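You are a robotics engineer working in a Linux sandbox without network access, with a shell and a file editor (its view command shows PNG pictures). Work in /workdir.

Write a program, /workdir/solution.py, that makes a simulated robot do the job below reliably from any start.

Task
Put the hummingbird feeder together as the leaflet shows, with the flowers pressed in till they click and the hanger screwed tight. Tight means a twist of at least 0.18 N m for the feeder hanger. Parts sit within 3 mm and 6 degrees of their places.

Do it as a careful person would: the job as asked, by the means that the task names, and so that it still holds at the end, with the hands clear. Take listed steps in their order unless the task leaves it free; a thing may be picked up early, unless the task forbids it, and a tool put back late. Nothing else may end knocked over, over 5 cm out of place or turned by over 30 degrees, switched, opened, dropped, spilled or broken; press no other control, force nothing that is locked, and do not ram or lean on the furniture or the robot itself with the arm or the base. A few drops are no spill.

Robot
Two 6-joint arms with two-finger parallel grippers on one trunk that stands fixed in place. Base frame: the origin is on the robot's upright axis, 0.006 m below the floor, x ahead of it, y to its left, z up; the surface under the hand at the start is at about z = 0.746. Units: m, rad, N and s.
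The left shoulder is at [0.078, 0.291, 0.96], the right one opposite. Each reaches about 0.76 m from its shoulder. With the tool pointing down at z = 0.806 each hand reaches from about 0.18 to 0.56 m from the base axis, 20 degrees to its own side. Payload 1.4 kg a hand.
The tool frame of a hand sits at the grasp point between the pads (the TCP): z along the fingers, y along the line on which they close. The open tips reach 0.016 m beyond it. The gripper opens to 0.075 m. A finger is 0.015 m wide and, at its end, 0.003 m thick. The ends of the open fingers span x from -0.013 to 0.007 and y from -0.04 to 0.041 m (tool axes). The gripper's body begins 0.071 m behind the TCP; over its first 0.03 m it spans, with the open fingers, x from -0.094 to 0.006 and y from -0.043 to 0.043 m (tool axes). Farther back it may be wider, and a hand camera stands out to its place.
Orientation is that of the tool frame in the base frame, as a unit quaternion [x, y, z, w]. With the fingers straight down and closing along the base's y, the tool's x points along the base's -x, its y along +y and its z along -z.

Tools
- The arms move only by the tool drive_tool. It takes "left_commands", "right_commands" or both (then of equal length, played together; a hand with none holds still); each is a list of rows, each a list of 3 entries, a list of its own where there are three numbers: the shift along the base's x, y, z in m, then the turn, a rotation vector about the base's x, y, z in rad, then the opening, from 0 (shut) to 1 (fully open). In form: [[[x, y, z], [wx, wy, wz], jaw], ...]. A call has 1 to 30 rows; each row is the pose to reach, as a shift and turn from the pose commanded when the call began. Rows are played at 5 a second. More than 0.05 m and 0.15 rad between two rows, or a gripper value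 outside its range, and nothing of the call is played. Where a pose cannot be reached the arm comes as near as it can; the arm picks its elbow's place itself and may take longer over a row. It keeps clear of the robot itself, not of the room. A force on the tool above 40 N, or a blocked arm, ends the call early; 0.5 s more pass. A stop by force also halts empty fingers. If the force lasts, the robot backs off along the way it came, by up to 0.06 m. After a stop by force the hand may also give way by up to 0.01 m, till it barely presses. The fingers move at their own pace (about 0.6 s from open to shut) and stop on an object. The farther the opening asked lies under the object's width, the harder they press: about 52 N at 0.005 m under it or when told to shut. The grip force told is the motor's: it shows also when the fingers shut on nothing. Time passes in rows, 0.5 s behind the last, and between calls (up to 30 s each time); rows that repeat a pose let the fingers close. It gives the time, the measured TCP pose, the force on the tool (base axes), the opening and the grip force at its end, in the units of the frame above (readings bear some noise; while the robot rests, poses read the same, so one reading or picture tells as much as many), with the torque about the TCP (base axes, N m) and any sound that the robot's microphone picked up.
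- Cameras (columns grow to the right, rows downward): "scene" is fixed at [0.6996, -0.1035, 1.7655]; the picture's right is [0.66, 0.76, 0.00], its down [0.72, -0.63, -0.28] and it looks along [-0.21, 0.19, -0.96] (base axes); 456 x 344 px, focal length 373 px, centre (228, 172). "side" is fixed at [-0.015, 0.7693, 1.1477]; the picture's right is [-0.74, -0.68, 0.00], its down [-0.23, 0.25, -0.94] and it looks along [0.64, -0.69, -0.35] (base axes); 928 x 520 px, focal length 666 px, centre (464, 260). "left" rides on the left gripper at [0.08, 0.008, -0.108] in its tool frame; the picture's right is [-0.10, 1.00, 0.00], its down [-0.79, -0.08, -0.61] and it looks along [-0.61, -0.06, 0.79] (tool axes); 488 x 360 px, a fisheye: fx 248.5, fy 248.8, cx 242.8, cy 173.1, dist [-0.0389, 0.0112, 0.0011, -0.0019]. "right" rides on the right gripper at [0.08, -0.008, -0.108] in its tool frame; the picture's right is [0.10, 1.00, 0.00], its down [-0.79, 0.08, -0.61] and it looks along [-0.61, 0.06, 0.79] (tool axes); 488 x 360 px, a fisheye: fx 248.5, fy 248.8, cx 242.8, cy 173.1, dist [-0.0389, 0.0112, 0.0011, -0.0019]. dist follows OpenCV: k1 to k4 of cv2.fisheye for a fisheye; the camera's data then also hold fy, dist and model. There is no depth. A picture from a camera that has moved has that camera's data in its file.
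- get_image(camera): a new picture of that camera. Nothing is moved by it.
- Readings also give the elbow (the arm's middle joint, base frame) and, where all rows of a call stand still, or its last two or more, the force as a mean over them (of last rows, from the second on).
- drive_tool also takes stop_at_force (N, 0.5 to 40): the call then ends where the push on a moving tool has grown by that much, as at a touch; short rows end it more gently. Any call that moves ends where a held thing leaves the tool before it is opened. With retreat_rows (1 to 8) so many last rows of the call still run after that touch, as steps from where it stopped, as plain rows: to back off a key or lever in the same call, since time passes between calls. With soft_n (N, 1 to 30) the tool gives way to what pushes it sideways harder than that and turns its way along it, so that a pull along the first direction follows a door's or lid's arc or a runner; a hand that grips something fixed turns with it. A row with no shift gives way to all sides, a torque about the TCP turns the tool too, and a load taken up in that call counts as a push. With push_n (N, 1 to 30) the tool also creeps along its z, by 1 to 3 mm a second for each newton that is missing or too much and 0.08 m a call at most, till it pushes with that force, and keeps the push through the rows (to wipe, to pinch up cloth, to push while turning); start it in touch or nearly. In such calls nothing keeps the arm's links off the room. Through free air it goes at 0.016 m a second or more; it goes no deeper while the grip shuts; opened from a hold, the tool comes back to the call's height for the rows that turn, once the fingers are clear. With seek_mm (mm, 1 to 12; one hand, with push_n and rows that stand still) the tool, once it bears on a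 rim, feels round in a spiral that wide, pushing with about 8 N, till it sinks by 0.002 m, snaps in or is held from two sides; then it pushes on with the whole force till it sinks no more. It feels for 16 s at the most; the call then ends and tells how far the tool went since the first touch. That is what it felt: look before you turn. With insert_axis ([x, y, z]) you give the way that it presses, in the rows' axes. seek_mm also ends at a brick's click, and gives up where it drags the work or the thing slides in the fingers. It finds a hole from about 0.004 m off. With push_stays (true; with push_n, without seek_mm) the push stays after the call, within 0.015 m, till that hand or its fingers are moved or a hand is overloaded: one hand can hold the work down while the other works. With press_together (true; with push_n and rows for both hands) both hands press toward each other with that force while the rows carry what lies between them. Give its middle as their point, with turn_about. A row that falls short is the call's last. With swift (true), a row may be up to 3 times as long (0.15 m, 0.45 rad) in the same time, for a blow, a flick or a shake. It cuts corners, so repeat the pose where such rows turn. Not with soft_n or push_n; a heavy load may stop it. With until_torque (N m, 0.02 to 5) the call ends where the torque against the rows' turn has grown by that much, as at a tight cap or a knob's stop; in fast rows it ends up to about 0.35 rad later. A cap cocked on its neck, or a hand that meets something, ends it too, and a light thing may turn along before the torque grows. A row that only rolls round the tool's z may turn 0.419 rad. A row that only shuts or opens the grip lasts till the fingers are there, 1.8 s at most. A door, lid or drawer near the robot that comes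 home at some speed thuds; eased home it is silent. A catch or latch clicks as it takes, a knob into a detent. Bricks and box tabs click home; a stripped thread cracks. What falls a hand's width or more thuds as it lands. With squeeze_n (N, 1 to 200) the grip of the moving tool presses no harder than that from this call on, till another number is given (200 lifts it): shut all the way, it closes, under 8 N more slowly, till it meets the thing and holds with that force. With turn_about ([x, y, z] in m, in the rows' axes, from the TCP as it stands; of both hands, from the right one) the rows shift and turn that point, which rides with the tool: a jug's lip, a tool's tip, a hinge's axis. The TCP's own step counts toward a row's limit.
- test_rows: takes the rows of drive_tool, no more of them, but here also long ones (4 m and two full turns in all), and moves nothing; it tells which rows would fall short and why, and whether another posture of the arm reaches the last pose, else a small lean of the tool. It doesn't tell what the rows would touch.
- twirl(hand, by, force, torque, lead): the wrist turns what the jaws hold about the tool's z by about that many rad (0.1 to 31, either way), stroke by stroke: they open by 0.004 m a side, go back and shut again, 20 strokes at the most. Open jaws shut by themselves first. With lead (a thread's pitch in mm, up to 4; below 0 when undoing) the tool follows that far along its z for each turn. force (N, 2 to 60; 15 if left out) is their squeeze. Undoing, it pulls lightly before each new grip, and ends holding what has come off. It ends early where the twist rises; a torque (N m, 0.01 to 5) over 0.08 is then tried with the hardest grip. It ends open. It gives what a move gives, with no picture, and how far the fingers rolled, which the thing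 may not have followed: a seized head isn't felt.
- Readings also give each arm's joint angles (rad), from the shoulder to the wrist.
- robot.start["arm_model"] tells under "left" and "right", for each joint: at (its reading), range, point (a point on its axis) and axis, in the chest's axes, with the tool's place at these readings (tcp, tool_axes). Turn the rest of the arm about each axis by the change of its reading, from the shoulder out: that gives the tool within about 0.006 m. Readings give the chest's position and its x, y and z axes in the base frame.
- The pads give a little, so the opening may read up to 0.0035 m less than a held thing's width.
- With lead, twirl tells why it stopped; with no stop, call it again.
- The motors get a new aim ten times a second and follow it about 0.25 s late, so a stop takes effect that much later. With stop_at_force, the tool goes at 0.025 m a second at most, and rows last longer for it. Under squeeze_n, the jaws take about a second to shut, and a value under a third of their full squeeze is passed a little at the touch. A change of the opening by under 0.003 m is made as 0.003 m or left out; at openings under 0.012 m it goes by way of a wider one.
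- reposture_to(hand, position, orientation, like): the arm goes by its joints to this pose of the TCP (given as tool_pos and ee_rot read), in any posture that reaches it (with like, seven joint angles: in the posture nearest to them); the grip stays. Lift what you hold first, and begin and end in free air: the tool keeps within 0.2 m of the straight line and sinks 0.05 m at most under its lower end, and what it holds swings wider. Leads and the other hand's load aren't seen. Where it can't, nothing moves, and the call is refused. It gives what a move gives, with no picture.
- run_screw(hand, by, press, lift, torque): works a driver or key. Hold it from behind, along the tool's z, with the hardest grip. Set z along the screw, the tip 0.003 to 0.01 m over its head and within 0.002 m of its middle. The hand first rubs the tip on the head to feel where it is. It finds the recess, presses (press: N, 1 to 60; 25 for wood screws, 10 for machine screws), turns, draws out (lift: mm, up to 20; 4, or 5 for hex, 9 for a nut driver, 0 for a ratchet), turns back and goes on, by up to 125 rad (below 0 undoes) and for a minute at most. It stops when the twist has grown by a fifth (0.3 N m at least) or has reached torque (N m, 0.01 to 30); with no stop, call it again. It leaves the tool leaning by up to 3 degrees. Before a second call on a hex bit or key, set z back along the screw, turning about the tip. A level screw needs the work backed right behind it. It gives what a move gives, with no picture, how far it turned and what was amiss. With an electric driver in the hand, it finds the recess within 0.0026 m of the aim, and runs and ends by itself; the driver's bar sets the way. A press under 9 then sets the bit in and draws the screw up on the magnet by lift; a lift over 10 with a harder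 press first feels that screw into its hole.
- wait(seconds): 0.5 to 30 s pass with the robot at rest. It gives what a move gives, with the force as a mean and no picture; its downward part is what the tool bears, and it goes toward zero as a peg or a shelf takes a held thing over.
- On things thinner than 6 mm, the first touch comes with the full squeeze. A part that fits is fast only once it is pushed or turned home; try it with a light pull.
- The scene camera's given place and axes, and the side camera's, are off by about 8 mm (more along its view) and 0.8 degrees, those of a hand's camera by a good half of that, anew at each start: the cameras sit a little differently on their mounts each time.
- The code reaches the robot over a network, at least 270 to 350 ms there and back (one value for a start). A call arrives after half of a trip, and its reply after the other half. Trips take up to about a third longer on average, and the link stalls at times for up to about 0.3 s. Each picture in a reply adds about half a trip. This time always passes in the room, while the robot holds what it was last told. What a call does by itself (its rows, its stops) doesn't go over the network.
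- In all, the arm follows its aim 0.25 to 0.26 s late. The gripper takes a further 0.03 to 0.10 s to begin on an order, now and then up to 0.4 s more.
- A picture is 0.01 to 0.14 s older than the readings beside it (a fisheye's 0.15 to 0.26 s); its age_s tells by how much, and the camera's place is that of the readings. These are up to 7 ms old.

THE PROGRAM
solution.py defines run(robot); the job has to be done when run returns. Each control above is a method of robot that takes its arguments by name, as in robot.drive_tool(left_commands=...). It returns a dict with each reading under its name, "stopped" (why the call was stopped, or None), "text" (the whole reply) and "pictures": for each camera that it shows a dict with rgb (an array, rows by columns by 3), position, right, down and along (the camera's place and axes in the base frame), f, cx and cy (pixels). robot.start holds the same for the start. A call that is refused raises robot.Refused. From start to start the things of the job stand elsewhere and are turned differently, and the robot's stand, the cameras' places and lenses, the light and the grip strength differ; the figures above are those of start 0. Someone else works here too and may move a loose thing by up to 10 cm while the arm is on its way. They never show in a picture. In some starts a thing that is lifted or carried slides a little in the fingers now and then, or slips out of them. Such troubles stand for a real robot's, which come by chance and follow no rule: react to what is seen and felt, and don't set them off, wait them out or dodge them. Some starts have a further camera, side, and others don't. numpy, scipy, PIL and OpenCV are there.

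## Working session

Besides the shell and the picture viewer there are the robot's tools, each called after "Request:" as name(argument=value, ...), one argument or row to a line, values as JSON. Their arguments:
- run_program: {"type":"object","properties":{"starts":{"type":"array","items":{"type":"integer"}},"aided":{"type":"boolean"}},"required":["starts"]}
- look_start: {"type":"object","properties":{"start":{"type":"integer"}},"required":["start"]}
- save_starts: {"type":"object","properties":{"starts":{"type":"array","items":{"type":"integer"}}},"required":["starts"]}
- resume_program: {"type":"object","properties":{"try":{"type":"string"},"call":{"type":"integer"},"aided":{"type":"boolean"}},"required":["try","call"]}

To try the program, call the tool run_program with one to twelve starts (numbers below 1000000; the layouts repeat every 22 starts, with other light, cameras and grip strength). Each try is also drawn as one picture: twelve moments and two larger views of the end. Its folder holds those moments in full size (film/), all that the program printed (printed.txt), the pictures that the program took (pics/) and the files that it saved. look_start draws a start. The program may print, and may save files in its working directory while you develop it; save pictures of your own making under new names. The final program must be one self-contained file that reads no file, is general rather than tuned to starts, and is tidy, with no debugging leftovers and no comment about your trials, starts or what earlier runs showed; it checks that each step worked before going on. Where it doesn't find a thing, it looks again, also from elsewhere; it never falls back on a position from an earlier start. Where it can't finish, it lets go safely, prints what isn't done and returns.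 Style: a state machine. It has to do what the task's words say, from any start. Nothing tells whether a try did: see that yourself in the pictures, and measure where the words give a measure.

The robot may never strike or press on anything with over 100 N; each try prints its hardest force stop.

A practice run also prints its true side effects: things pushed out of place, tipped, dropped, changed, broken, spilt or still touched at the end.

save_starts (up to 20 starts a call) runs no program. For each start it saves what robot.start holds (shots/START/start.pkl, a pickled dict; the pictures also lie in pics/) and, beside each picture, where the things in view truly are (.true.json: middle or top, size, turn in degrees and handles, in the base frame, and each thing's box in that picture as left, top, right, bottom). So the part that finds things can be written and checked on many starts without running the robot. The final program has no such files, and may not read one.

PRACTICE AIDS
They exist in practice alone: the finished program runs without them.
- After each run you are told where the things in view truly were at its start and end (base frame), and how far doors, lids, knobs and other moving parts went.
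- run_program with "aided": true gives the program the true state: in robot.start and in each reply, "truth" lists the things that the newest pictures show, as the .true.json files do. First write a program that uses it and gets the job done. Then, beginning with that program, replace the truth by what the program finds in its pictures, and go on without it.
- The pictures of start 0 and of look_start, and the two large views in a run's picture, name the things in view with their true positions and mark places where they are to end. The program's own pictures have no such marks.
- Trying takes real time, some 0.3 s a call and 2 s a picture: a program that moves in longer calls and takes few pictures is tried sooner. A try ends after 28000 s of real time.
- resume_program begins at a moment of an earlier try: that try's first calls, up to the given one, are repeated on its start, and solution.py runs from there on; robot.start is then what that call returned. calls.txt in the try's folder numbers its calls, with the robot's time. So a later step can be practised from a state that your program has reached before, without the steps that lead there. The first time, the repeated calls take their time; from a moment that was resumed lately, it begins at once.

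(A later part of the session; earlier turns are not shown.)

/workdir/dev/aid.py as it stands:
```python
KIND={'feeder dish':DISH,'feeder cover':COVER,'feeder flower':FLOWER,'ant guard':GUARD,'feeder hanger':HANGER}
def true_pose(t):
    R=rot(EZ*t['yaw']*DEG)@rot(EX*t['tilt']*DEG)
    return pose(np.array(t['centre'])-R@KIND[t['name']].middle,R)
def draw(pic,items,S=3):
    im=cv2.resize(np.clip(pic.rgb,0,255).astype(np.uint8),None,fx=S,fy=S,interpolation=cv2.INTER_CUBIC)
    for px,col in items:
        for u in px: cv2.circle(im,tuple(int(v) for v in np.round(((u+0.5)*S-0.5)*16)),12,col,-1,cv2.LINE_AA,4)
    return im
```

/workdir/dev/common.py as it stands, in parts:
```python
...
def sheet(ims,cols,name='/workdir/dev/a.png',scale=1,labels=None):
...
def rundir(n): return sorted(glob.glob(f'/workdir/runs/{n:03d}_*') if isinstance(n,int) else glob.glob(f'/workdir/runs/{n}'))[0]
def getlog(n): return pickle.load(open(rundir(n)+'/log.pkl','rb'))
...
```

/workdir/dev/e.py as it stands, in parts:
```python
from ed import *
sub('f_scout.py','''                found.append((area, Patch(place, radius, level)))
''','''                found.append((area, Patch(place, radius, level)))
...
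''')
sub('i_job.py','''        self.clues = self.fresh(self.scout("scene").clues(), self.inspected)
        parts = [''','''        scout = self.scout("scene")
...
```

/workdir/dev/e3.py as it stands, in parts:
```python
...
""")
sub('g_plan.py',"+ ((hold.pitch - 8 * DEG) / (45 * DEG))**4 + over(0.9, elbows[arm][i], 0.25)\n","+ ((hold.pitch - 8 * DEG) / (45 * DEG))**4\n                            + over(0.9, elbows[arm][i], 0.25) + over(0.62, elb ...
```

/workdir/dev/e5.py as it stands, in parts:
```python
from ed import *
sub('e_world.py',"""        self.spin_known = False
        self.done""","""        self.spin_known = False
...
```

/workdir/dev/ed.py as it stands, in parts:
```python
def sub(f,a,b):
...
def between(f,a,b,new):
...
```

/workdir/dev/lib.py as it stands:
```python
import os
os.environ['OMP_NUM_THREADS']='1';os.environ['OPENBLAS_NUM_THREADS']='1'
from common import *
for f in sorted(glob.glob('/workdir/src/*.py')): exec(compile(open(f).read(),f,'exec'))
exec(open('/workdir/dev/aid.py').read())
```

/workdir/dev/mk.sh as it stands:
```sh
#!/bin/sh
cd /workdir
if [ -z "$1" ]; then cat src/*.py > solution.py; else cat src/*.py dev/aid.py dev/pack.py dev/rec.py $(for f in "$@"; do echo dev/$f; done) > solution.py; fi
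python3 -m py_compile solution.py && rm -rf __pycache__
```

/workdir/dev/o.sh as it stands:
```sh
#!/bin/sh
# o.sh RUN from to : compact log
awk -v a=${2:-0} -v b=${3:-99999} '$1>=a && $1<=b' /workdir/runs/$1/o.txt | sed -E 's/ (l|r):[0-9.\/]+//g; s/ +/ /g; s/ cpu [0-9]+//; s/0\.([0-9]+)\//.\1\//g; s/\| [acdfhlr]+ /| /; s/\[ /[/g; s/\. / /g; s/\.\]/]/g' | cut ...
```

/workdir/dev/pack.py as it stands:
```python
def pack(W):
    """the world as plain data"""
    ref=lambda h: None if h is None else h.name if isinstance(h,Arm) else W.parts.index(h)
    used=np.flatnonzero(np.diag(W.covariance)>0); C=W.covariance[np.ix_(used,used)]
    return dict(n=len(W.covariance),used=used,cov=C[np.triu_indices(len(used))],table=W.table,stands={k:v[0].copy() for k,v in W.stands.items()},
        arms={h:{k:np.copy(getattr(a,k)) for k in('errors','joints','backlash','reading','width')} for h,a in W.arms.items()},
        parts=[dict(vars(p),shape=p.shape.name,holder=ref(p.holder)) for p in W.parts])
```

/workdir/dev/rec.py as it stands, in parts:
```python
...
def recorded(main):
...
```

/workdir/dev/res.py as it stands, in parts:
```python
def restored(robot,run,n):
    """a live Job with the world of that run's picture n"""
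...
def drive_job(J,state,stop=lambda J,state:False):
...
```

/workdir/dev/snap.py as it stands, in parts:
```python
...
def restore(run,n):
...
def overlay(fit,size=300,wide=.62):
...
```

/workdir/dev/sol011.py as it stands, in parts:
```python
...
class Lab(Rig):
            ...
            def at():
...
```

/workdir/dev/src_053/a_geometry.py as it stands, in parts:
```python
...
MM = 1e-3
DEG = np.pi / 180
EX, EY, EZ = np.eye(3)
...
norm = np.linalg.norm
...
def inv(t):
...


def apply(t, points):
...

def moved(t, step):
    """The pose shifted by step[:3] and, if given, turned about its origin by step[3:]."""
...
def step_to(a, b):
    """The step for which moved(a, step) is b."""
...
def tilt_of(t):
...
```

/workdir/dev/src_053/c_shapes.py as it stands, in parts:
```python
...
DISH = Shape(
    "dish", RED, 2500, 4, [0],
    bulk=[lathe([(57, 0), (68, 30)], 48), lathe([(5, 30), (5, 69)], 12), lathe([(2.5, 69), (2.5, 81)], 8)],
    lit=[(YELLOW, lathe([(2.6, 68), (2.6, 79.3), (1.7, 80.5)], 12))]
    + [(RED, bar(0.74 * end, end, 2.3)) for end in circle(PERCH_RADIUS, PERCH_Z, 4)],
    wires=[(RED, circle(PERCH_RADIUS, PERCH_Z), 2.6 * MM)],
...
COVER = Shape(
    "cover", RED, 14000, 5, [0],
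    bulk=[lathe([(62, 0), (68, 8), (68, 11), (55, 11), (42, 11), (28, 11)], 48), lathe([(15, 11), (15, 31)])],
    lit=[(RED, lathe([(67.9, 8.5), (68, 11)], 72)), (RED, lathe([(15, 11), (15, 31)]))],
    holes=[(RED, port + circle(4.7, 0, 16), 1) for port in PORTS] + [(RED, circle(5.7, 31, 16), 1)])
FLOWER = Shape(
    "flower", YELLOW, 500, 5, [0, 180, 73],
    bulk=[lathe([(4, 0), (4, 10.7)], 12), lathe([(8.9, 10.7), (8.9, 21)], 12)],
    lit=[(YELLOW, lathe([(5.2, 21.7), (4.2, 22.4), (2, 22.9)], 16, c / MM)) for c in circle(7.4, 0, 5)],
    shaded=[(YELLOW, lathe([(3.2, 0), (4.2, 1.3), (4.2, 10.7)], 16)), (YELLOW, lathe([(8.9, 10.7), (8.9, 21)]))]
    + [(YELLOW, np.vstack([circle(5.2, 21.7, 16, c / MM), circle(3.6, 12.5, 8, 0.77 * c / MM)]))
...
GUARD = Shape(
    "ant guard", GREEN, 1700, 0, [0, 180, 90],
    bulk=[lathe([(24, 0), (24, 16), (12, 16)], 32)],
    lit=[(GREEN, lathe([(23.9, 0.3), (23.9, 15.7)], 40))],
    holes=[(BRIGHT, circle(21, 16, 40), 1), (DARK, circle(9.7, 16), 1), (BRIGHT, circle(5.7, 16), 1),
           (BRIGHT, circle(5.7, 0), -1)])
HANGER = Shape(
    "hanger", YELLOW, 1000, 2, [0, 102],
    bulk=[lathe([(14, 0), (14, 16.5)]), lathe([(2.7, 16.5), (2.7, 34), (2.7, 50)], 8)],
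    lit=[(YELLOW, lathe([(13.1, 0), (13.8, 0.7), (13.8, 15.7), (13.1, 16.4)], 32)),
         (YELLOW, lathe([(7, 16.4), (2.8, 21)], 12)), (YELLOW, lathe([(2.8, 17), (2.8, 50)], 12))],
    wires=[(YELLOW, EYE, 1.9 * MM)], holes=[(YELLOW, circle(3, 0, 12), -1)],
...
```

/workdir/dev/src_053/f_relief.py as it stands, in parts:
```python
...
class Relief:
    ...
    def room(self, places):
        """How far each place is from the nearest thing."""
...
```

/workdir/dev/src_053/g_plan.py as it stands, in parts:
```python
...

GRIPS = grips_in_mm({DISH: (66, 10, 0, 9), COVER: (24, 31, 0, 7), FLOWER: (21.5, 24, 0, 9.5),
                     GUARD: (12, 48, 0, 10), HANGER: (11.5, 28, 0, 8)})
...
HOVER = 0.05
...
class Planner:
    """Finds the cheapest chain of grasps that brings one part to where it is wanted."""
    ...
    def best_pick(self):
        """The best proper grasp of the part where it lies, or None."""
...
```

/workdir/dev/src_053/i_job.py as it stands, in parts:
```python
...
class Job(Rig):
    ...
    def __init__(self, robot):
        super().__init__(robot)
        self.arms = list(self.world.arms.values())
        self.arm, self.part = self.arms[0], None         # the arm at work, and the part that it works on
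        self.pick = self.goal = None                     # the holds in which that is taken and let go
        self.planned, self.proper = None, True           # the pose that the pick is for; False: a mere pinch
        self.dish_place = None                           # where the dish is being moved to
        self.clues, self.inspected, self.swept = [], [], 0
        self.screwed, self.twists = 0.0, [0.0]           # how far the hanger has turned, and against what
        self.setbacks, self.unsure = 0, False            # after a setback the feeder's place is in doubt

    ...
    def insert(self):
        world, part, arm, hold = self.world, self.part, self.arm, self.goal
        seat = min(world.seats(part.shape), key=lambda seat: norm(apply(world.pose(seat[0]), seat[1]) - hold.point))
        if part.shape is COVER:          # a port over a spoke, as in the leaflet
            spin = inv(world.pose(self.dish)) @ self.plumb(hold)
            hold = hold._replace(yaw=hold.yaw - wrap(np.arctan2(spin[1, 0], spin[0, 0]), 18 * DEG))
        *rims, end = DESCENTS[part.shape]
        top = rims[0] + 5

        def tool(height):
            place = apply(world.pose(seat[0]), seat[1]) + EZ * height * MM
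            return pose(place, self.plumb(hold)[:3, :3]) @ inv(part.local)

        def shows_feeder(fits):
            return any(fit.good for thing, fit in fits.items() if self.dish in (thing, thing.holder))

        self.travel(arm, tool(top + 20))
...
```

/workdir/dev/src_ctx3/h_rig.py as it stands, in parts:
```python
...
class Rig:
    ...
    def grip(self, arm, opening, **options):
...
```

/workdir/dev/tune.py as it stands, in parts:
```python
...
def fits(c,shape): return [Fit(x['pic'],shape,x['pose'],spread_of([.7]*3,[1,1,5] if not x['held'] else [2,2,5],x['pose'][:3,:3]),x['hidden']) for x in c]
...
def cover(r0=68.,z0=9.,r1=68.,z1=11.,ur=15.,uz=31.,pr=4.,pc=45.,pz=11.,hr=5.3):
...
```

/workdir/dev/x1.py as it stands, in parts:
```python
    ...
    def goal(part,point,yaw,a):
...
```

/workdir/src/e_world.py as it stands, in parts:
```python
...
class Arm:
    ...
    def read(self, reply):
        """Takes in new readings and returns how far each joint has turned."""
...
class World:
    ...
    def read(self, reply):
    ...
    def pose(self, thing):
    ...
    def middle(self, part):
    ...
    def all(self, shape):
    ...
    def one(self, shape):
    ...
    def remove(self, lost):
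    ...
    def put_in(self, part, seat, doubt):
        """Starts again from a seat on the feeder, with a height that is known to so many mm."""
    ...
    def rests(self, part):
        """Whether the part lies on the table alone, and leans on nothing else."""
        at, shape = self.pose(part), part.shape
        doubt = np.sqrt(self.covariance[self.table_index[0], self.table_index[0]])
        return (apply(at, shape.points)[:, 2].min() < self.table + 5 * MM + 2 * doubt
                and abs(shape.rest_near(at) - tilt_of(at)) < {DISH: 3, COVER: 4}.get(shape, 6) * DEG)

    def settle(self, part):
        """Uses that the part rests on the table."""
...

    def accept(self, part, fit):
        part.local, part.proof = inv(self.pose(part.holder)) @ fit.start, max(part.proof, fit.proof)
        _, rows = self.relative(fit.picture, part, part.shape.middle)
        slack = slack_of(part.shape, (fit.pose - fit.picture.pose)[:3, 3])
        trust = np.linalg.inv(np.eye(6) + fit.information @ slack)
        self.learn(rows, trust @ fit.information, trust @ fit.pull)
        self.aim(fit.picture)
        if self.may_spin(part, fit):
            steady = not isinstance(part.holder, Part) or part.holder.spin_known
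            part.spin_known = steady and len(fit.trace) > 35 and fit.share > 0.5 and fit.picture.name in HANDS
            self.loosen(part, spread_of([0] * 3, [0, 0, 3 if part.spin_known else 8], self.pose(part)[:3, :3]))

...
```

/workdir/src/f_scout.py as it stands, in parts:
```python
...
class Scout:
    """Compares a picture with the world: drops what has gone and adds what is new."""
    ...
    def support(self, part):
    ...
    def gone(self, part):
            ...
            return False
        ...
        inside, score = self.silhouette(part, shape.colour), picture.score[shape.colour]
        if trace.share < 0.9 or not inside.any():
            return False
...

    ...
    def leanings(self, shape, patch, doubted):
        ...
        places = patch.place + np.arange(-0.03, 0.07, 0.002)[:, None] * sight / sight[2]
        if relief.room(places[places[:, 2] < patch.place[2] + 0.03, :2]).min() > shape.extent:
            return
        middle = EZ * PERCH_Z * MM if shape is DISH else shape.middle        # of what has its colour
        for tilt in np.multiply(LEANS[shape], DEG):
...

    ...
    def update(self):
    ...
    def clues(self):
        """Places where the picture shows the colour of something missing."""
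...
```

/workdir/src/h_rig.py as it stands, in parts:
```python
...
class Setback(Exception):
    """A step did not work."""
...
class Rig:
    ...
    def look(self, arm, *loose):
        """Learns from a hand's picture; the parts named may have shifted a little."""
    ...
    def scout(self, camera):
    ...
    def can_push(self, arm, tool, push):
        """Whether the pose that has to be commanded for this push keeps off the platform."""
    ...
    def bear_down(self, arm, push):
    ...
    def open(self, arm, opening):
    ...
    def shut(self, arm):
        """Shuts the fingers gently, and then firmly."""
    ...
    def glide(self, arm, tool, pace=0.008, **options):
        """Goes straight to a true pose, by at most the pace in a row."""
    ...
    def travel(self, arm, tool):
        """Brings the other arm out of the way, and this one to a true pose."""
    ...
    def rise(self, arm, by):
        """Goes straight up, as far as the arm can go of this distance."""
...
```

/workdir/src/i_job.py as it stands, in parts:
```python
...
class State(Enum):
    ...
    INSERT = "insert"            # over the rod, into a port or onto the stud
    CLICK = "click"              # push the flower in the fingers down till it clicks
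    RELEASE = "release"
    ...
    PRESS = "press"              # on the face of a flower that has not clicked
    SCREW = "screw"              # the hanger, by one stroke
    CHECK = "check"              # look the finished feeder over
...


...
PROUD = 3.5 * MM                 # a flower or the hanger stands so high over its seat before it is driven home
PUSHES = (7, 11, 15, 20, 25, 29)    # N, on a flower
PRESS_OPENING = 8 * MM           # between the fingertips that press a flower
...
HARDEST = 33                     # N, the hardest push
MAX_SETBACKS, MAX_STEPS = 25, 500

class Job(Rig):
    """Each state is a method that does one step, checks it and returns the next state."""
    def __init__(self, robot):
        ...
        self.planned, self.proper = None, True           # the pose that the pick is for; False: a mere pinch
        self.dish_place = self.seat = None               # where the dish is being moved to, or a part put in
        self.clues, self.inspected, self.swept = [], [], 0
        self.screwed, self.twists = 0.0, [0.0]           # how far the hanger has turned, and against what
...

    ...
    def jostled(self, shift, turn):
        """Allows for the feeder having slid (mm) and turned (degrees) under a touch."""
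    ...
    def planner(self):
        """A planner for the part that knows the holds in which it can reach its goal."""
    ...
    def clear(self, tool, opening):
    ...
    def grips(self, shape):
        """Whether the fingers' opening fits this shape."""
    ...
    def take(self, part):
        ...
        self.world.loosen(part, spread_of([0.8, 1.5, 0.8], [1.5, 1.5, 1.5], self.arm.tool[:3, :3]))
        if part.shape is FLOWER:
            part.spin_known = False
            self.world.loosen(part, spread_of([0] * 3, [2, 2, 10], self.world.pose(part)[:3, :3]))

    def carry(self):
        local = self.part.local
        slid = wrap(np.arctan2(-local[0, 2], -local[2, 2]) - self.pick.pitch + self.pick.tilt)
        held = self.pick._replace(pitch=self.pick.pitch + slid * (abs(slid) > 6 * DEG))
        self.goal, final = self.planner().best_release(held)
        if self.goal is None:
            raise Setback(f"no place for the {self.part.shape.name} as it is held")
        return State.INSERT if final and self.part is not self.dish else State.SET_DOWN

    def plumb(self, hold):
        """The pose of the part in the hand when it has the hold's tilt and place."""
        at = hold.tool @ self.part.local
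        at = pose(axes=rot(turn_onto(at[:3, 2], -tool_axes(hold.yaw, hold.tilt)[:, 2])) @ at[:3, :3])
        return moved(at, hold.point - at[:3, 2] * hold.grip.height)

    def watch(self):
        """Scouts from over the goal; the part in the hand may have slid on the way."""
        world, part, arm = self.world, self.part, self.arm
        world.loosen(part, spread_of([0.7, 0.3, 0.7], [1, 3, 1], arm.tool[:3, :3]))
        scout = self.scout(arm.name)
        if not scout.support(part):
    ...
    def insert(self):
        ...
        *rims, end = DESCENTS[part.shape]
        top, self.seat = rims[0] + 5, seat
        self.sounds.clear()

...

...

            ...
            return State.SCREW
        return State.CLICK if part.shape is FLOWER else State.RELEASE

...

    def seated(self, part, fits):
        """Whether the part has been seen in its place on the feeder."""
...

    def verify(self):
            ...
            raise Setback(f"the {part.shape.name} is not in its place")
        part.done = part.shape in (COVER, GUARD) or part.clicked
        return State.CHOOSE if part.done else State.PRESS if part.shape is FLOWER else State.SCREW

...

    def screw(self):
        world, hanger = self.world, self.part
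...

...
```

```bash
cd /workdir/dev && cp -r ../src src_055 && python3 - <<'E'
from ed import *
sub('g_plan.py','FLOWER: (21.5, 24, 0, 9.5)','FLOWER: (21.5, 24, 1, 10.5)')
f='i_job.py'
between(f,'    CLICK = "click"','    SCREW = "screw"','''    PRESS = "press"              # push the flower in the fingers down till it clicks
    RELEASE = "release"
    VERIFY = "verify"            # see that the part sits in its place
    REGRIP = "regrip"            # take hold of a flower that stands in its port and has not clicked
''')
between(f,'PUSHES = (7','TIGHT = ','''PUSHES = (7, 11, 15, 21, 28)     # N, on a flower
''')
sub(f,'''        self.dish_place = self.seat = None               # where the dish is being moved to, or a part put in
''','''        self.dish_place = None                           # where the dish is being moved to
''')
sub(f,'''        top, self.seat = rims[0] + 5, seat
''','''        top = rims[0] + 5
''')
between(f,'        return State.CLICK if part.shape is FLOWER','    def seated(','''        if part.shape is FLOWER:
            self.glide(arm, moved(arm.tool, EZ * step_to(arm.tool, tool(-0.5))[2]), 0.003, free=False)
        world.put_in(part, seat, 1.5)
        return State.PRESS if part.shape is FLOWER else State.RELEASE

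    def heard_click(self):
        """Whether the flower has been heard to snap in, and not to pop out again."""
        return "snap" in " ".join(self.sounds).split("pop")[-1]

    def press(self):
        arm, flower = self.arm, self.part
        for push in PUSHES[:3 + flower.presses]:
            if not self.heard_click() and self.can_push(arm, arm.tool, push):
                self.bear_down(arm, push)
        self.bear_down(arm, 0)
        flower.presses += 1
        return State.RELEASE

    def release(self):
        self.open(self.arm, self.goal.opening)
        self.rise(self.arm, 0.025 if self.part.shape is FLOWER else HOVER)
        return State.VERIFY

''')
between(f,'        part.done = part.shape in (COVER, GUARD) or part.clicked','    def screw(','''        part.clicked = part.shape is FLOWER and self.heard_click()
        part.done = part.shape in (COVER, GUARD) or part.clicked or part.presses >= MAX_PRESSES
        self.sounds.clear()
        return State.CHOOSE if part.done else State.REGRIP if part.shape is FLOWER else State.SCREW

    def regrip(self):
        world, flower = self.world, self.part
        holds = Planner(world, flower).holds(moved(world.pose(flower), EZ * PROUD), pitches=np.arange(5, 46, 5) * DEG)
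        if not holds:
            raise Setback("no way to take hold of the flower in its port")
        hold = min(holds, key=lambda hold: hold.cost + hold.pitch - 3 * self.can_push(hold.arm, hold.tool, PUSHES[-1])
                   + norm(step_to(hold.arm.tool, hold.tool) * [9, 9, 9, 1, 1, 1]))
        arm = self.arm = hold.arm
        self.pick = self.goal = hold

        def tool(height):
            return hold._replace(point=apply(world.pose(flower), EZ * (hold.grip.height + height))).tool

        self.servos[arm].opening = hold.opening
        self.travel(arm, tool(0.025))
        for height in (16 * MM, 1 * MM):         # a little high, so that the fingertips keep off the cover
            if not self.seated(flower, self.look(arm, self.dish)):
                raise Setback("the flower is not seen in its port")
            self.settle(arm, tool(height))
        self.shut(arm)
        self.jostled(3, 4)
        if not self.grips(FLOWER):
            raise Setback("the fingers missed the flower")
        return State.PRESS

''')
sub(f,'MAX_SETBACKS, MAX_STEPS = 25, 500','MAX_PRESSES, MAX_SETBACKS, MAX_STEPS = 3, 25, 500')
# hanger on edge
sub('e_world.py','''        return (apply(at, shape.points)[:, 2].min() < self.table + 5 * MM + 2 * doubt
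''','''        on_edge = shape is HANGER and abs(at[2, 0]) > 0.3        # propped up by its own eye
        return (apply(at, shape.points)[:, 2].min() < self.table + 5 * MM + 2 * doubt and not on_edge
''')
sub('f_scout.py','''        if relief.room(places[places[:, 2] < patch.place[2] + 0.03, :2]).min() > shape.extent:
            return
''','''        alone = relief.room(places[places[:, 2] < patch.place[2] + 0.03, :2]).min() > shape.extent
        if alone and shape is not HANGER:        # the hanger can lean on the edge of its own eye
            return
''')
sub('f_scout.py','if trace.share < 0.9 or not inside.any():','if trace.share < (0.7 if part.holder else 0.9) or not inside.any():')
sub('e_world.py','''    def accept(self, part, fit):
''','''    def accept(self, part, fit):
        if part.shape is DISH:       # a new guess at its turn says little about the turn of what it carries
            for rider in (rider for rider in self.parts if rider.holder is part):
                rider.local = inv(fit.start) @ self.pose(rider)
''')
E
sed -n 1,120p ../src/d_fit.py | grep -n -A22 "def spins\|^class Fit"
```

```text
26:class Fit:
27-    """The step (shift, and turn about its middle) that lays a shape on its edges in a picture.
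28-
29-    spread is the step's covariance beforehand.  A new fit has only been searched for coarsely,
30-    which gives its promise.  Once it is finished, information and pull are what the edges say
31-    about the step, and support is the share of the visible outline that found its edge.
32-    """
33-
34-    def __init__(self, picture, shape, at, spread, hidden):
35-        self.picture, self.shape, self.start, self.spread, self.hidden = picture, shape, at, spread, hidden
36-        self.step, self.pose = np.zeros(6), at
37-        self.promise, self.support, self.surprise = 0.0, 0.0, 0.0
38-        self.trace = Trace(picture, shape, at, hidden)
39-        self.share = self.trace.share
40-        if len(self.trace) >= 10:
41-            self.search()
42-
43-    def finish(self):
44-        reach = np.sqrt((self.trace.motion @ self.spread * self.trace.motion).sum((1, 2)).max(initial=0))
45-        for reach in (9, 6) * int(reach > 14) + (6, 4) * int(reach > 5) + (3, 2, 2):
46-            if len(self.trace) >= 10:
47-                self.trace = Trace(self.picture, self.shape, self.pose, self.hidden)
48-            if len(self.trace) < 10:
```

```bash
cd /workdir/dev && cat > t62.py <<'E'
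from snap import *
import time
run='055_start8041'; ims=[];lab=[]
for n in (275,277,279,281,285,287,289,291,320,323):
    J,P=restore(run,n); W=J.world
    for h in W.all(HANGER): W.remove(h)
    t0=time.time(); S=Scout(W,P).update(); h=W.one(HANGER)
    if h:
        at=W.pose(h); print(n,round(S.support(h),2),(W.middle(h)*1e3).round(),round(tilt_of(at)/DEG),'spin',round(np.degrees(np.arcsin(at[2,0]))),W.rests(h),round(time.time()-t0,1)); ims.append(overlay(S.fits[h])); lab.append(str(n))
        if n==275:
            J.part=h; print(J.planner().best_pick())
    else: print(n,'none')
sheet(ims,5,labels=lab)
E
python3 t62.py; cat t54.py; cat t55.py
```

```text
275 none
277 none
279 none
281 none
285 none
287 none
289 none
291 none
320 0.57 [402. 223. 753.] 101 spin 0 True 0.6
323 none
from snap import *
run=sys.argv[1]; S,L=snaps(run)
for n in sorted(S):
    if not int(sys.argv[2])<=n<=int(sys.argv[3]): continue
    J,P=restore(run,n); W=J.world; out=f'{n} {P.name[0]} '
    for sh,per in ((DISH,90),(COVER,72)):
        p=W.one(sh); t=[t for t in J.truth if KIND[t['name']] is sh]
        if p and t:
            at,ch=W.frame(p); y=np.arctan2(at[1,0],at[0,0])/DEG
            out+=f"{sh.name} {y:.0f} err {wrap((y-t[0]['yaw'])*DEG,per*DEG)/DEG:.0f} sd {np.sqrt(ch[5]@W.covariance@ch[5])/DEG:.1f} known {int(p.spin_known)} true {t[0]['yaw']} {t[0]['centre'][:2]}| "
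    print(out)
# follow the feeder's spin through logged pictures with the current src, from a snapshot on
from snap import *
run=sys.argv[1]; S,L=snaps(run); a,b=int(sys.argv[2]),int(sys.argv[3]); J,P=restore(run,a); W=J.world
for n in range(a,b+1):
    if n not in S:
        if isinstance(L[n][2],dict) and 'left_tool_pos' in L[n][2]: W.read(L[n][2])
        continue
    c=L[n][1]['camera']; P=Picture(c,L[n][2]['pictures'][c]); 
    if c in HANDS: W.arms[c].reading=P.given@inv(W.arms[c].given_mount)
    W.aim(P); fits=W.see(P); out=f'{n} {c[0]} '
    for sh,per in ((DISH,90),(COVER,72)):
        p=W.one(sh); t=[t for t in L[n][2]['truth'] if KIND.get(t['name']) is sh]
        if t: at=W.pose(p); y=np.arctan2(at[1,0],at[0,0])/DEG; out+=f"{sh.name} {y:.0f} err {wrap((y-t[0]['yaw'])*DEG,per*DEG)/DEG:.0f} k{int(p.spin_known)} s{fits[p].support:.2f}/{fits[p].share:.2f} | "
    print(out)
```

```bash
cd /workdir/dev && sed -i 's/J,P=restore(run,n); W=J.world$/J,P=restore(run,n); W=J.world; W.fallen={HANGER}/' t62.py && python3 t62.py; python3 t55.py 055_start8044 199 241
```

```text
275 none
277 none
279 0.86 [406. 225. 752.] 91 spin -66 False 7.0
281 0.76 [405. 220. 751.] 89 spin -69 False 6.0
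285 none
287 none
289 0.89 [407. 226. 751.] 91 spin -67 False 6.5
291 0.8 [406. 220. 751.] 90 spin -69 False 5.7
320 0.87 [406. 225. 752.] 91 spin -67 False 5.8
323 0.82 [403. 224. 752.] 91 spin -68 False 8.7
199 r dish 21 err 38 k0 s0.85/0.47 | cover -13 err 0 k0 s0.85/0.35 | 
200 s dish -8 err 9 k0 s0.96/0.99 | cover -13 err -0 k0 s0.98/0.73 | 
202 r dish 28 err 45 k0 s0.86/0.48 | cover -14 err -1 k0 s0.97/0.20 | 
204 r dish 28 err 45 k0 s0.84/0.27 | cover -14 err -1 k0 s0.00/0.00 | 
206 r dish 28 err 45 k0 s0.88/0.10 | cover -14 err -1 k0 s0.00/0.00 | 
210 r dish 27 err 44 k0 s0.85/0.37 | cover -14 err -1 k0 s0.98/0.10 | 
212 r dish 23 err 40 k1 s0.79/0.99 | cover -16 err -3 k1 s0.78/0.78 | 
218 r dish 26 err 43 k1 s0.74/0.91 | cover -15 err -2 k1 s0.78/0.77 | 
219 s dish 26 err 43 k1 s0.80/0.97 | cover -15 err -2 k1 s0.97/0.73 | 
220 r dish 26 err 43 k1 s0.73/0.91 | cover -15 err -2 k1 s0.78/0.78 | 
232 r dish 26 err 43 k1 s0.68/0.48 | cover -15 err -1 k1 s0.80/0.40 | 
237 l dish 27 err 44 k1 s0.79/0.60 | cover -14 err -0 k1 s0.92/0.44 | 
238 s dish 27 err 44 k1 s0.96/0.34 | cover -14 err -0 k1 s0.88/0.11 | 
239 r dish 27 err 44 k1 s0.00/0.00 | cover -14 err -0 k1 s0.00/0.00 | 
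241 l dish 27 err 44 k1 s0.69/0.87 | cover -14 err -0 k1 s0.91/0.61 | 
```

View /workdir/dev/a.png

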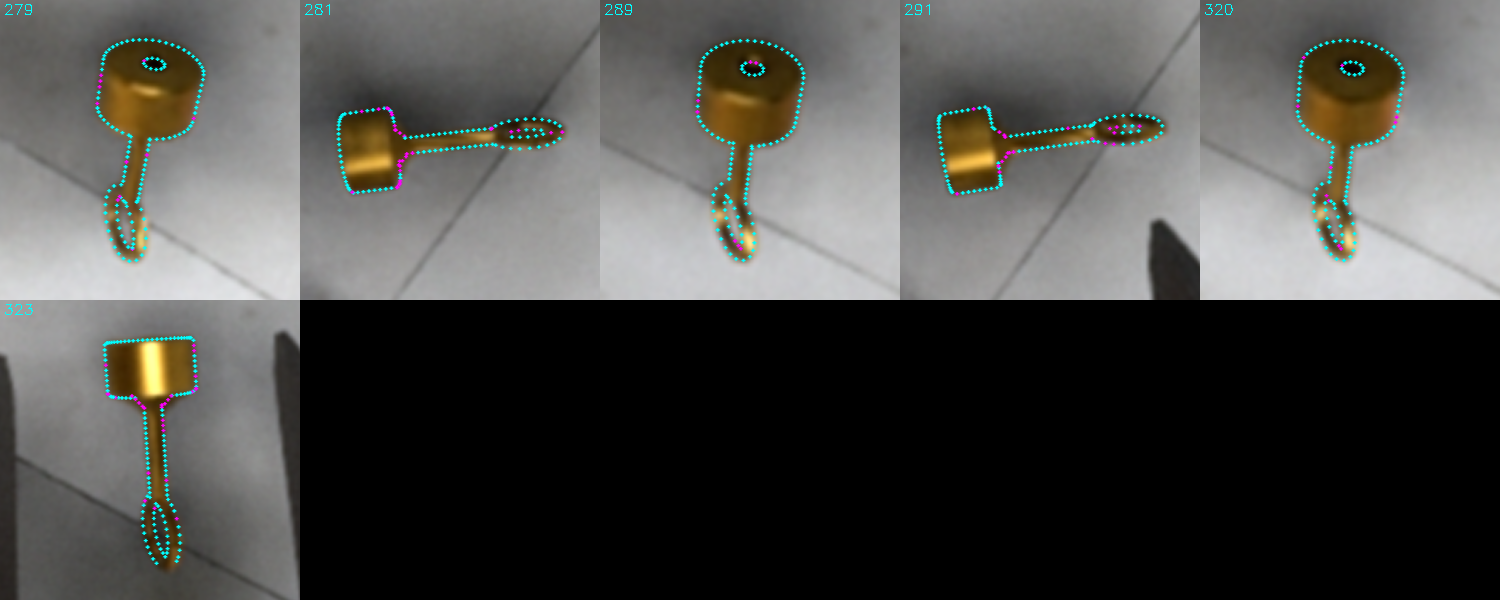

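```bash
cd /workdir/dev && cat > x_regrip.py <<'E'
_press=Job.press
def press(s):
    if s.part.presses==0:
        s.part.presses+=1; return State.RELEASE
    return _press(s)
Job.press=press
E
./mk.sh trace.py x_regrip.py; grep -l "restored(" *.py; cat rec.py
```

```text
res.py
x.py
x_fs.py
x_seek.py
import pickle, time, traceback, sys
np.set_printoptions(precision=2, suppress=True, linewidth=170)
class Recorder:
    def __init__(s, robot):
        s.r=robot; s.start=robot.start; s.Refused=robot.Refused; s.log=[('start',{},robot.start)]; s.last=robot.start; s.truth=[t for t in robot.start.get('truth',[]) if t['name'] in KIND]
    def __getattr__(s, name):
        def f(**k):
            try: r=getattr(s.r,name)(**k)
            except s.Refused as e:
                s.log.append((name,k,str(e))); raise
            s.log.append((name,k,r))
            if name!='get_image': s.last=r
            if r.get('truth'): s.truth=[t for t in r['truth'] if t['name'] in KIND]
            return r
        return f
OUT=None; REC=None
def say(*a):
    print(len(REC.log)-1,*a,file=OUT or sys.stdout,flush=True)
def recorded(main):
    def run(robot):
        global OUT,REC
        REC=Recorder(robot); live=getattr(robot,'replay',None) is not True
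        if live: OUT=open('o.txt','w')
        try: main(REC)
        except Exception:
            say(traceback.format_exc()); print(traceback.format_exc()[-200:])
        finally:
            if live: pickle.dump(REC.log,open('log.pkl','wb')); pickle.dump(SNAPS,open('snaps.pkl','wb')); OUT.close()
    return run
def extra(r):
    known=('t','text','pictures','truth','chest position','chest axes')
    return {k:v for k,v in r.items() if k not in known and not k.startswith(('left_','right_')) and 'allow' not in k and v is not None}
```

Request:
run_program(
  starts=[8045,8040],
  aided=true,
)

```text
start 8045: the program ran to its end; ended at 995 s after 503 calls; force stops 0; side effects: none; picture: runs/056_start8045/film.png
truly, at the start (base frame, m): feeder dish middle [0.419, 0.133, 0.774], turned 15.0 degrees; feeder cover middle [0.55, 0.345, 0.749], turned 14.0 degrees; ant guard middle [0.688, -0.037, 0.742], turned 162.0 degrees; feeder flower middle [0.382, -0.221, 0.745], turned -13.0 degrees; feeder flower middle [0.618, 0.095, 0.745], turned 92.0 degrees; feeder flower middle [0.575, 0.04, 0.745], turned -37.0 degrees; feeder flower middle [0.361, -0.077, 0.745], turned -150.0 degrees; feeder flower middle [0.545, -0.22, 0.745], turned -132.0 degrees; feeder hanger middle [0.342, -0.274, 0.743], turned -119.0 degrees
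truly, at the end (base frame, m): feeder dish middle [0.405, 0.135, 0.774], turned -4.0 degrees; feeder cover middle [0.404, 0.135, 0.772], turned -39.0 degrees; ant guard middle [0.405, 0.134, 0.796], turned 176.0 degrees; feeder flower middle [0.359, 0.137, 0.768], turned 9.0 degrees; feeder flower middle [0.388, 0.093, 0.768], turned 23.0 degrees; feeder flower middle [0.393, 0.179, 0.768], turned -52.0 degrees; feeder flower middle [0.439, 0.107, 0.768], turned -152.0 degrees; feeder flower middle [0.442, 0.16, 0.768], turned 69.0 degrees; feeder hanger middle [0.405, 0.135, 0.84], turned -12.0 degrees
set_down: stopped in row 24 (right hand): the held thing left the tool; the commanded pose is now the measured one
The feeder is put together.

start 8040: the program ran to its end; ended at 913 s after 477 calls; force stops 0; side effects: none; picture: runs/056_start8040/film.png
truly, at the start (base frame, m): feeder dish middle [0.469, 0.11, 0.784], turned -103.0 degrees; feeder cover middle [0.448, 0.407, 0.759], turned 152.0 degrees; ant guard middle [0.536, -0.15, 0.751], turned 119.0 degrees; feeder flower middle [0.673, 0.042, 0.755], turned -82.0 degrees; feeder flower middle [0.615, 0.039, 0.755], turned -162.0 degrees; feeder flower middle [0.417, -0.146, 0.755], turned 122.0 degrees; feeder flower middle [0.348, -0.036, 0.755], turned 103.0 degrees; feeder flower middle [0.263, -0.026, 0.755], turned -24.0 degrees; feeder hanger middle [0.677, 0.18, 0.752], turned -138.0 degrees
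truly, at the end (base frame, m): feeder dish middle [0.301, 0.131, 0.784], turned -154.0 degrees; feeder cover middle [0.301, 0.13, 0.782], turned 64.0 degrees; ant guard middle [0.301, 0.131, 0.805], turned 111.0 degrees; feeder flower middle [0.269, 0.162, 0.778], turned 171.0 degrees; feeder flower middle [0.321, 0.171, 0.778], turned 113.0 degrees; feeder flower middle [0.346, 0.124, 0.778], turned 120.0 degrees; feeder flower middle [0.262, 0.109, 0.778], turned 65.0 degrees; feeder flower middle [0.309, 0.086, 0.778], turned -49.0 degrees; feeder hanger middle [0.301, 0.131, 0.85], turned -117.0 degrees
The feeder is put together.
```

```bash
cd /workdir/dev && for s in 8045 8040; do echo "#### $s"; ./o.sh 056_start$s | awk '/== REGRIP/{f=1} /== RELEASE/{f=0} f' | grep -E "shut|push|BUMP|REGRIP" | cut -c1-70 | sed -E 's/^[0-9]+ //; s/ M [-0-9.]+//' | tr '\n' ';' | sed 's/== REGRIP/\n/g'; echo; done; python3 - <<'E'
from snap import *
for run in ('056_start8040','056_start8045'):
    L=getlog(run); last=None; lines=open(rundir(run)+'/o.txt').read().split('\n'); out=[]
    for n,(a,k,p) in enumerate(L):
        t=[t for t in p.get('truth',[]) if t['name']=='feeder dish'] if a=='get_image' else []
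        if t:
            c=np.array(t[0]['centre'])
            if last is not None and norm(c-last)>.0025:
                st=[l.split()[2] for l in lines if ' == ' in l and int(l.split()[0])<=n][-3:]
                out.append(f"{n} {((c-last)*1e3).round()[:2]} {'/'.join(s[:3] for s in st)}")
            last=c
    print(run,'; '.join(out))
E
```

```text
#### 8045

 flower t 173;shut [22.0] 49.8;push 7 dev [-0.8 -0.5 -4.5] F [0 1 7] snap;push 0 dev [-2.1 1.4 -3.0] F [-1 -0 1] snap;
 flower t 254;shut [21.6] 51.8;push 7 dev [-0.6 0.1 -2.3] F [1 0 7];push 11 dev [-0.7 0.4 -3.1] F [1 1 11];push 15 dev [-1.1 0.8 -4.6] F [0 -1 15] snap;push 0 dev [-0.5 1.3 -1.4] F [-1 -0 -0] snap;
 flower t 324;shut [21.6] 51.5;push 7 dev [-1.5 -0.0 -2.2] F [-0 -0 8];push 11 dev [-1.9 -0.2 -2.5] F [-1 1 10];push 15 dev [-2.2 -0.8 -3.9] F [1 1 15] snap;push 0 dev [-1.6 -0.4 -1.5] F [2 0 0] snap;
 flower t 393;shut [21.6] 52.5;push 7 dev [-1.9 0.3 -3.0] F [1 -0 6];push 11 dev [-1.6 1.3 -4.3] F [0 0 11] snap;push 0 dev [-0.7 0.8 -2.7] F [1 1 1] snap;
 flower t 568;shut [22.0] 49.9;push 7 dev [-0.8 -0.3 -3.0] F [1 -0 9];push 11 dev [-1.0 0.0 -3.7] F [1 0 11];push 15 dev [-2.0 -0.4 -5.4] F [-0 0 13] snap;push 0 dev [-0.6 2.0 -3.0] F [1 -0 0] snap;
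#### 8040

 flower t 193;shut [21.6] 49.2;push 7 dev [-0.5 1.3 -2.4] F [-0 -0 6];push 11 dev [-1.7 0.5 -3.8] F [-1 -1 10] snap;push 0 dev [-0.7 0.4 -1.8] F [0 0 1] snap;
 flower t 266;shut [22.0] 49.0;push 7 dev [-0.8 0.1 -3.0] F [-0 0 8];push 11 dev [-0.8 -0.4 -4.3] F [0 -0 11] snap;push 0 dev [-1.7 0.6 -3.5] F [-1 -2 0] snap;
 flower t 341;shut [21.6] 48.6;push 7 dev [-0.9 -1.3 -4.2] F [-1 -2 6];push 11 dev [0.4 -3.1 -5.7] F [-1 -2 11] snap;push 0 dev [-0.6 -0.6 -2.3] F [-1 -0 -0] snap;
 flower t 424;shut [21.6] 49.3;push 7 dev [-1.9 0.2 -2.1] F [0 0 4];push 11 dev [-2.4 0.5 -2.6] F [-0 0 8];push 15 dev [-2.0 0.9 -3.9] F [2 -1 12] snap;push 0 dev [-1.5 0.9 -2.5] F [1 1 -0] snap;
 flower t 498;shut [21.6] 49.8;push 7 dev [0.7 0.6 -2.0] F [-1 -1 6];push 11 dev [-0.1 0.6 -2.6] F [0 -1 11];push 15 dev [0.6 2.3 -3.9] F [1 -1 11] snap;push 0 dev [0.6 -0.1 -1.4] F [0 0 -0] snap;
056_start8040 40 [-5.  2.] GRA/CAR/SET; 42 [-140.   17.] GRA/CAR/SET; 48 [ 0. -1.] CAR/SET/CHO; 294 [ 2. -3.] REL/VER/CHO; 378 [-3.  2.] INS/SCR/SCR; 431 [-11.   0.] SCR/SCR/SCR; 458 [-1.  3.] SCR/SCR/SCR; 473 [-4.  3.] SCR/CHO/CHE
056_start8045 131 [-6.  3.] REL/VER/REG; 174 [-3.  1.] REL/VER/REG; 500 [-3. -4.] SCR/CHO/CHE
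```

```bash
cd /workdir/dev && cat x.py | head -20; sed -n 270,277p ../runs/055_start8041/calls.txt | cut -c1-120; cat > x_res.py <<'E'
def main(robot):
    J=restored(robot,'055_start8041',275); J.world.fallen={HANGER}; J.part=J.world.one(GUARD); J.arm=J.world.arms['left']
    J.clues=J.scout('left').clues()
    drive_job(J,State.SEARCH)
run=recorded(main)
E
./mk.sh trace.py res.py x_res.py
```

```text
def run(robot):
    J=restored(robot,'019_start20',198); W=J.world
    for f in W.all(FLOWER):
        if not f.done: W.remove(f)
    J.scout('left'); J.part=W.all(FLOWER)[0]
    haul=Planner.best_haul; Planner.best_haul=lambda s:None
    pick=Planner.best_pick; Planner.best_pick=lambda s:None if W.reach(W.middle(s.part))>.645 else pick(s)
    drive_job(J,State.CHOOSE,lambda J,s:s is State.GRASP or J.setbacks>2)
run=recorded(run)
270 504.0 s get_image
271 513.5 s drive_tool
272 515.2 s drive_tool
273 516.7 s drive_tool
274 519.5 s drive_tool
275 519.9 s get_image
276 523.0 s drive_tool
277 523.4 s get_image
```

Request:
resume_program(
  try="055_start8041",
  call=274,
  aided=true,
)

```text
start 8041: the program ran to its end; ended at 868 s after 150 calls; force stops 0; side effects: none; picture: runs/057_start8041/film.png
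truly, at the start (base frame, m): feeder dish middle [0.486, 0.085, 0.785], turned -35.0 degrees; feeder cover middle [0.387, 0.342, 0.76], turned 4.0 degrees; ant guard middle [0.596, -0.156, 0.752], turned -139.0 degrees; feeder flower middle [0.379, -0.096, 0.756], turned 47.0 degrees; feeder flower middle [0.607, -0.233, 0.756], turned -19.0 degrees; feeder flower middle [0.38, -0.403, 0.756], turned -6.0 degrees; feeder flower middle [0.282, -0.193, 0.756], turned -132.0 degrees; feeder flower middle [0.536, -0.289, 0.756], turned 36.0 degrees; feeder hanger middle [0.5, -0.12, 0.753], turned -167.0 degrees
truly, at the end (base frame, m): feeder dish middle [0.332, 0.042, 0.785], turned -66.0 degrees; feeder cover middle [0.331, 0.042, 0.783], turned -66.0 degrees; ant guard middle [0.331, 0.042, 0.806], turned -124.0 degrees; feeder flower middle [0.376, 0.047, 0.779], turned 45.0 degrees; feeder flower middle [0.349, 0.001, 0.779], turned -32.0 degrees; feeder flower middle [0.341, 0.086, 0.779], turned 51.0 degrees; feeder flower middle [0.298, 0.012, 0.779], turned -166.0 degrees; feeder flower middle [0.292, 0.065, 0.779], turned 45.0 degrees; feeder hanger middle [0.331, 0.042, 0.851], turned 109.0 degrees
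set_down stopped in row 6 (left hand): the held thing left the tool; the commanded pose is now the measured one
The feeder is put together.
```

```bash
cd /workdir/dev && ./mk.sh && awk 'length>120' ../solution.py; python3 unused.py; ./mk.sh trace.py; cp -r ../src src_058; df -h /workdir | tail -1
```

```text
arg outline focal
def __len__ 590
local learn error 924
local learn error 925
/dev/vda        252G   25G   57G  30% /
```

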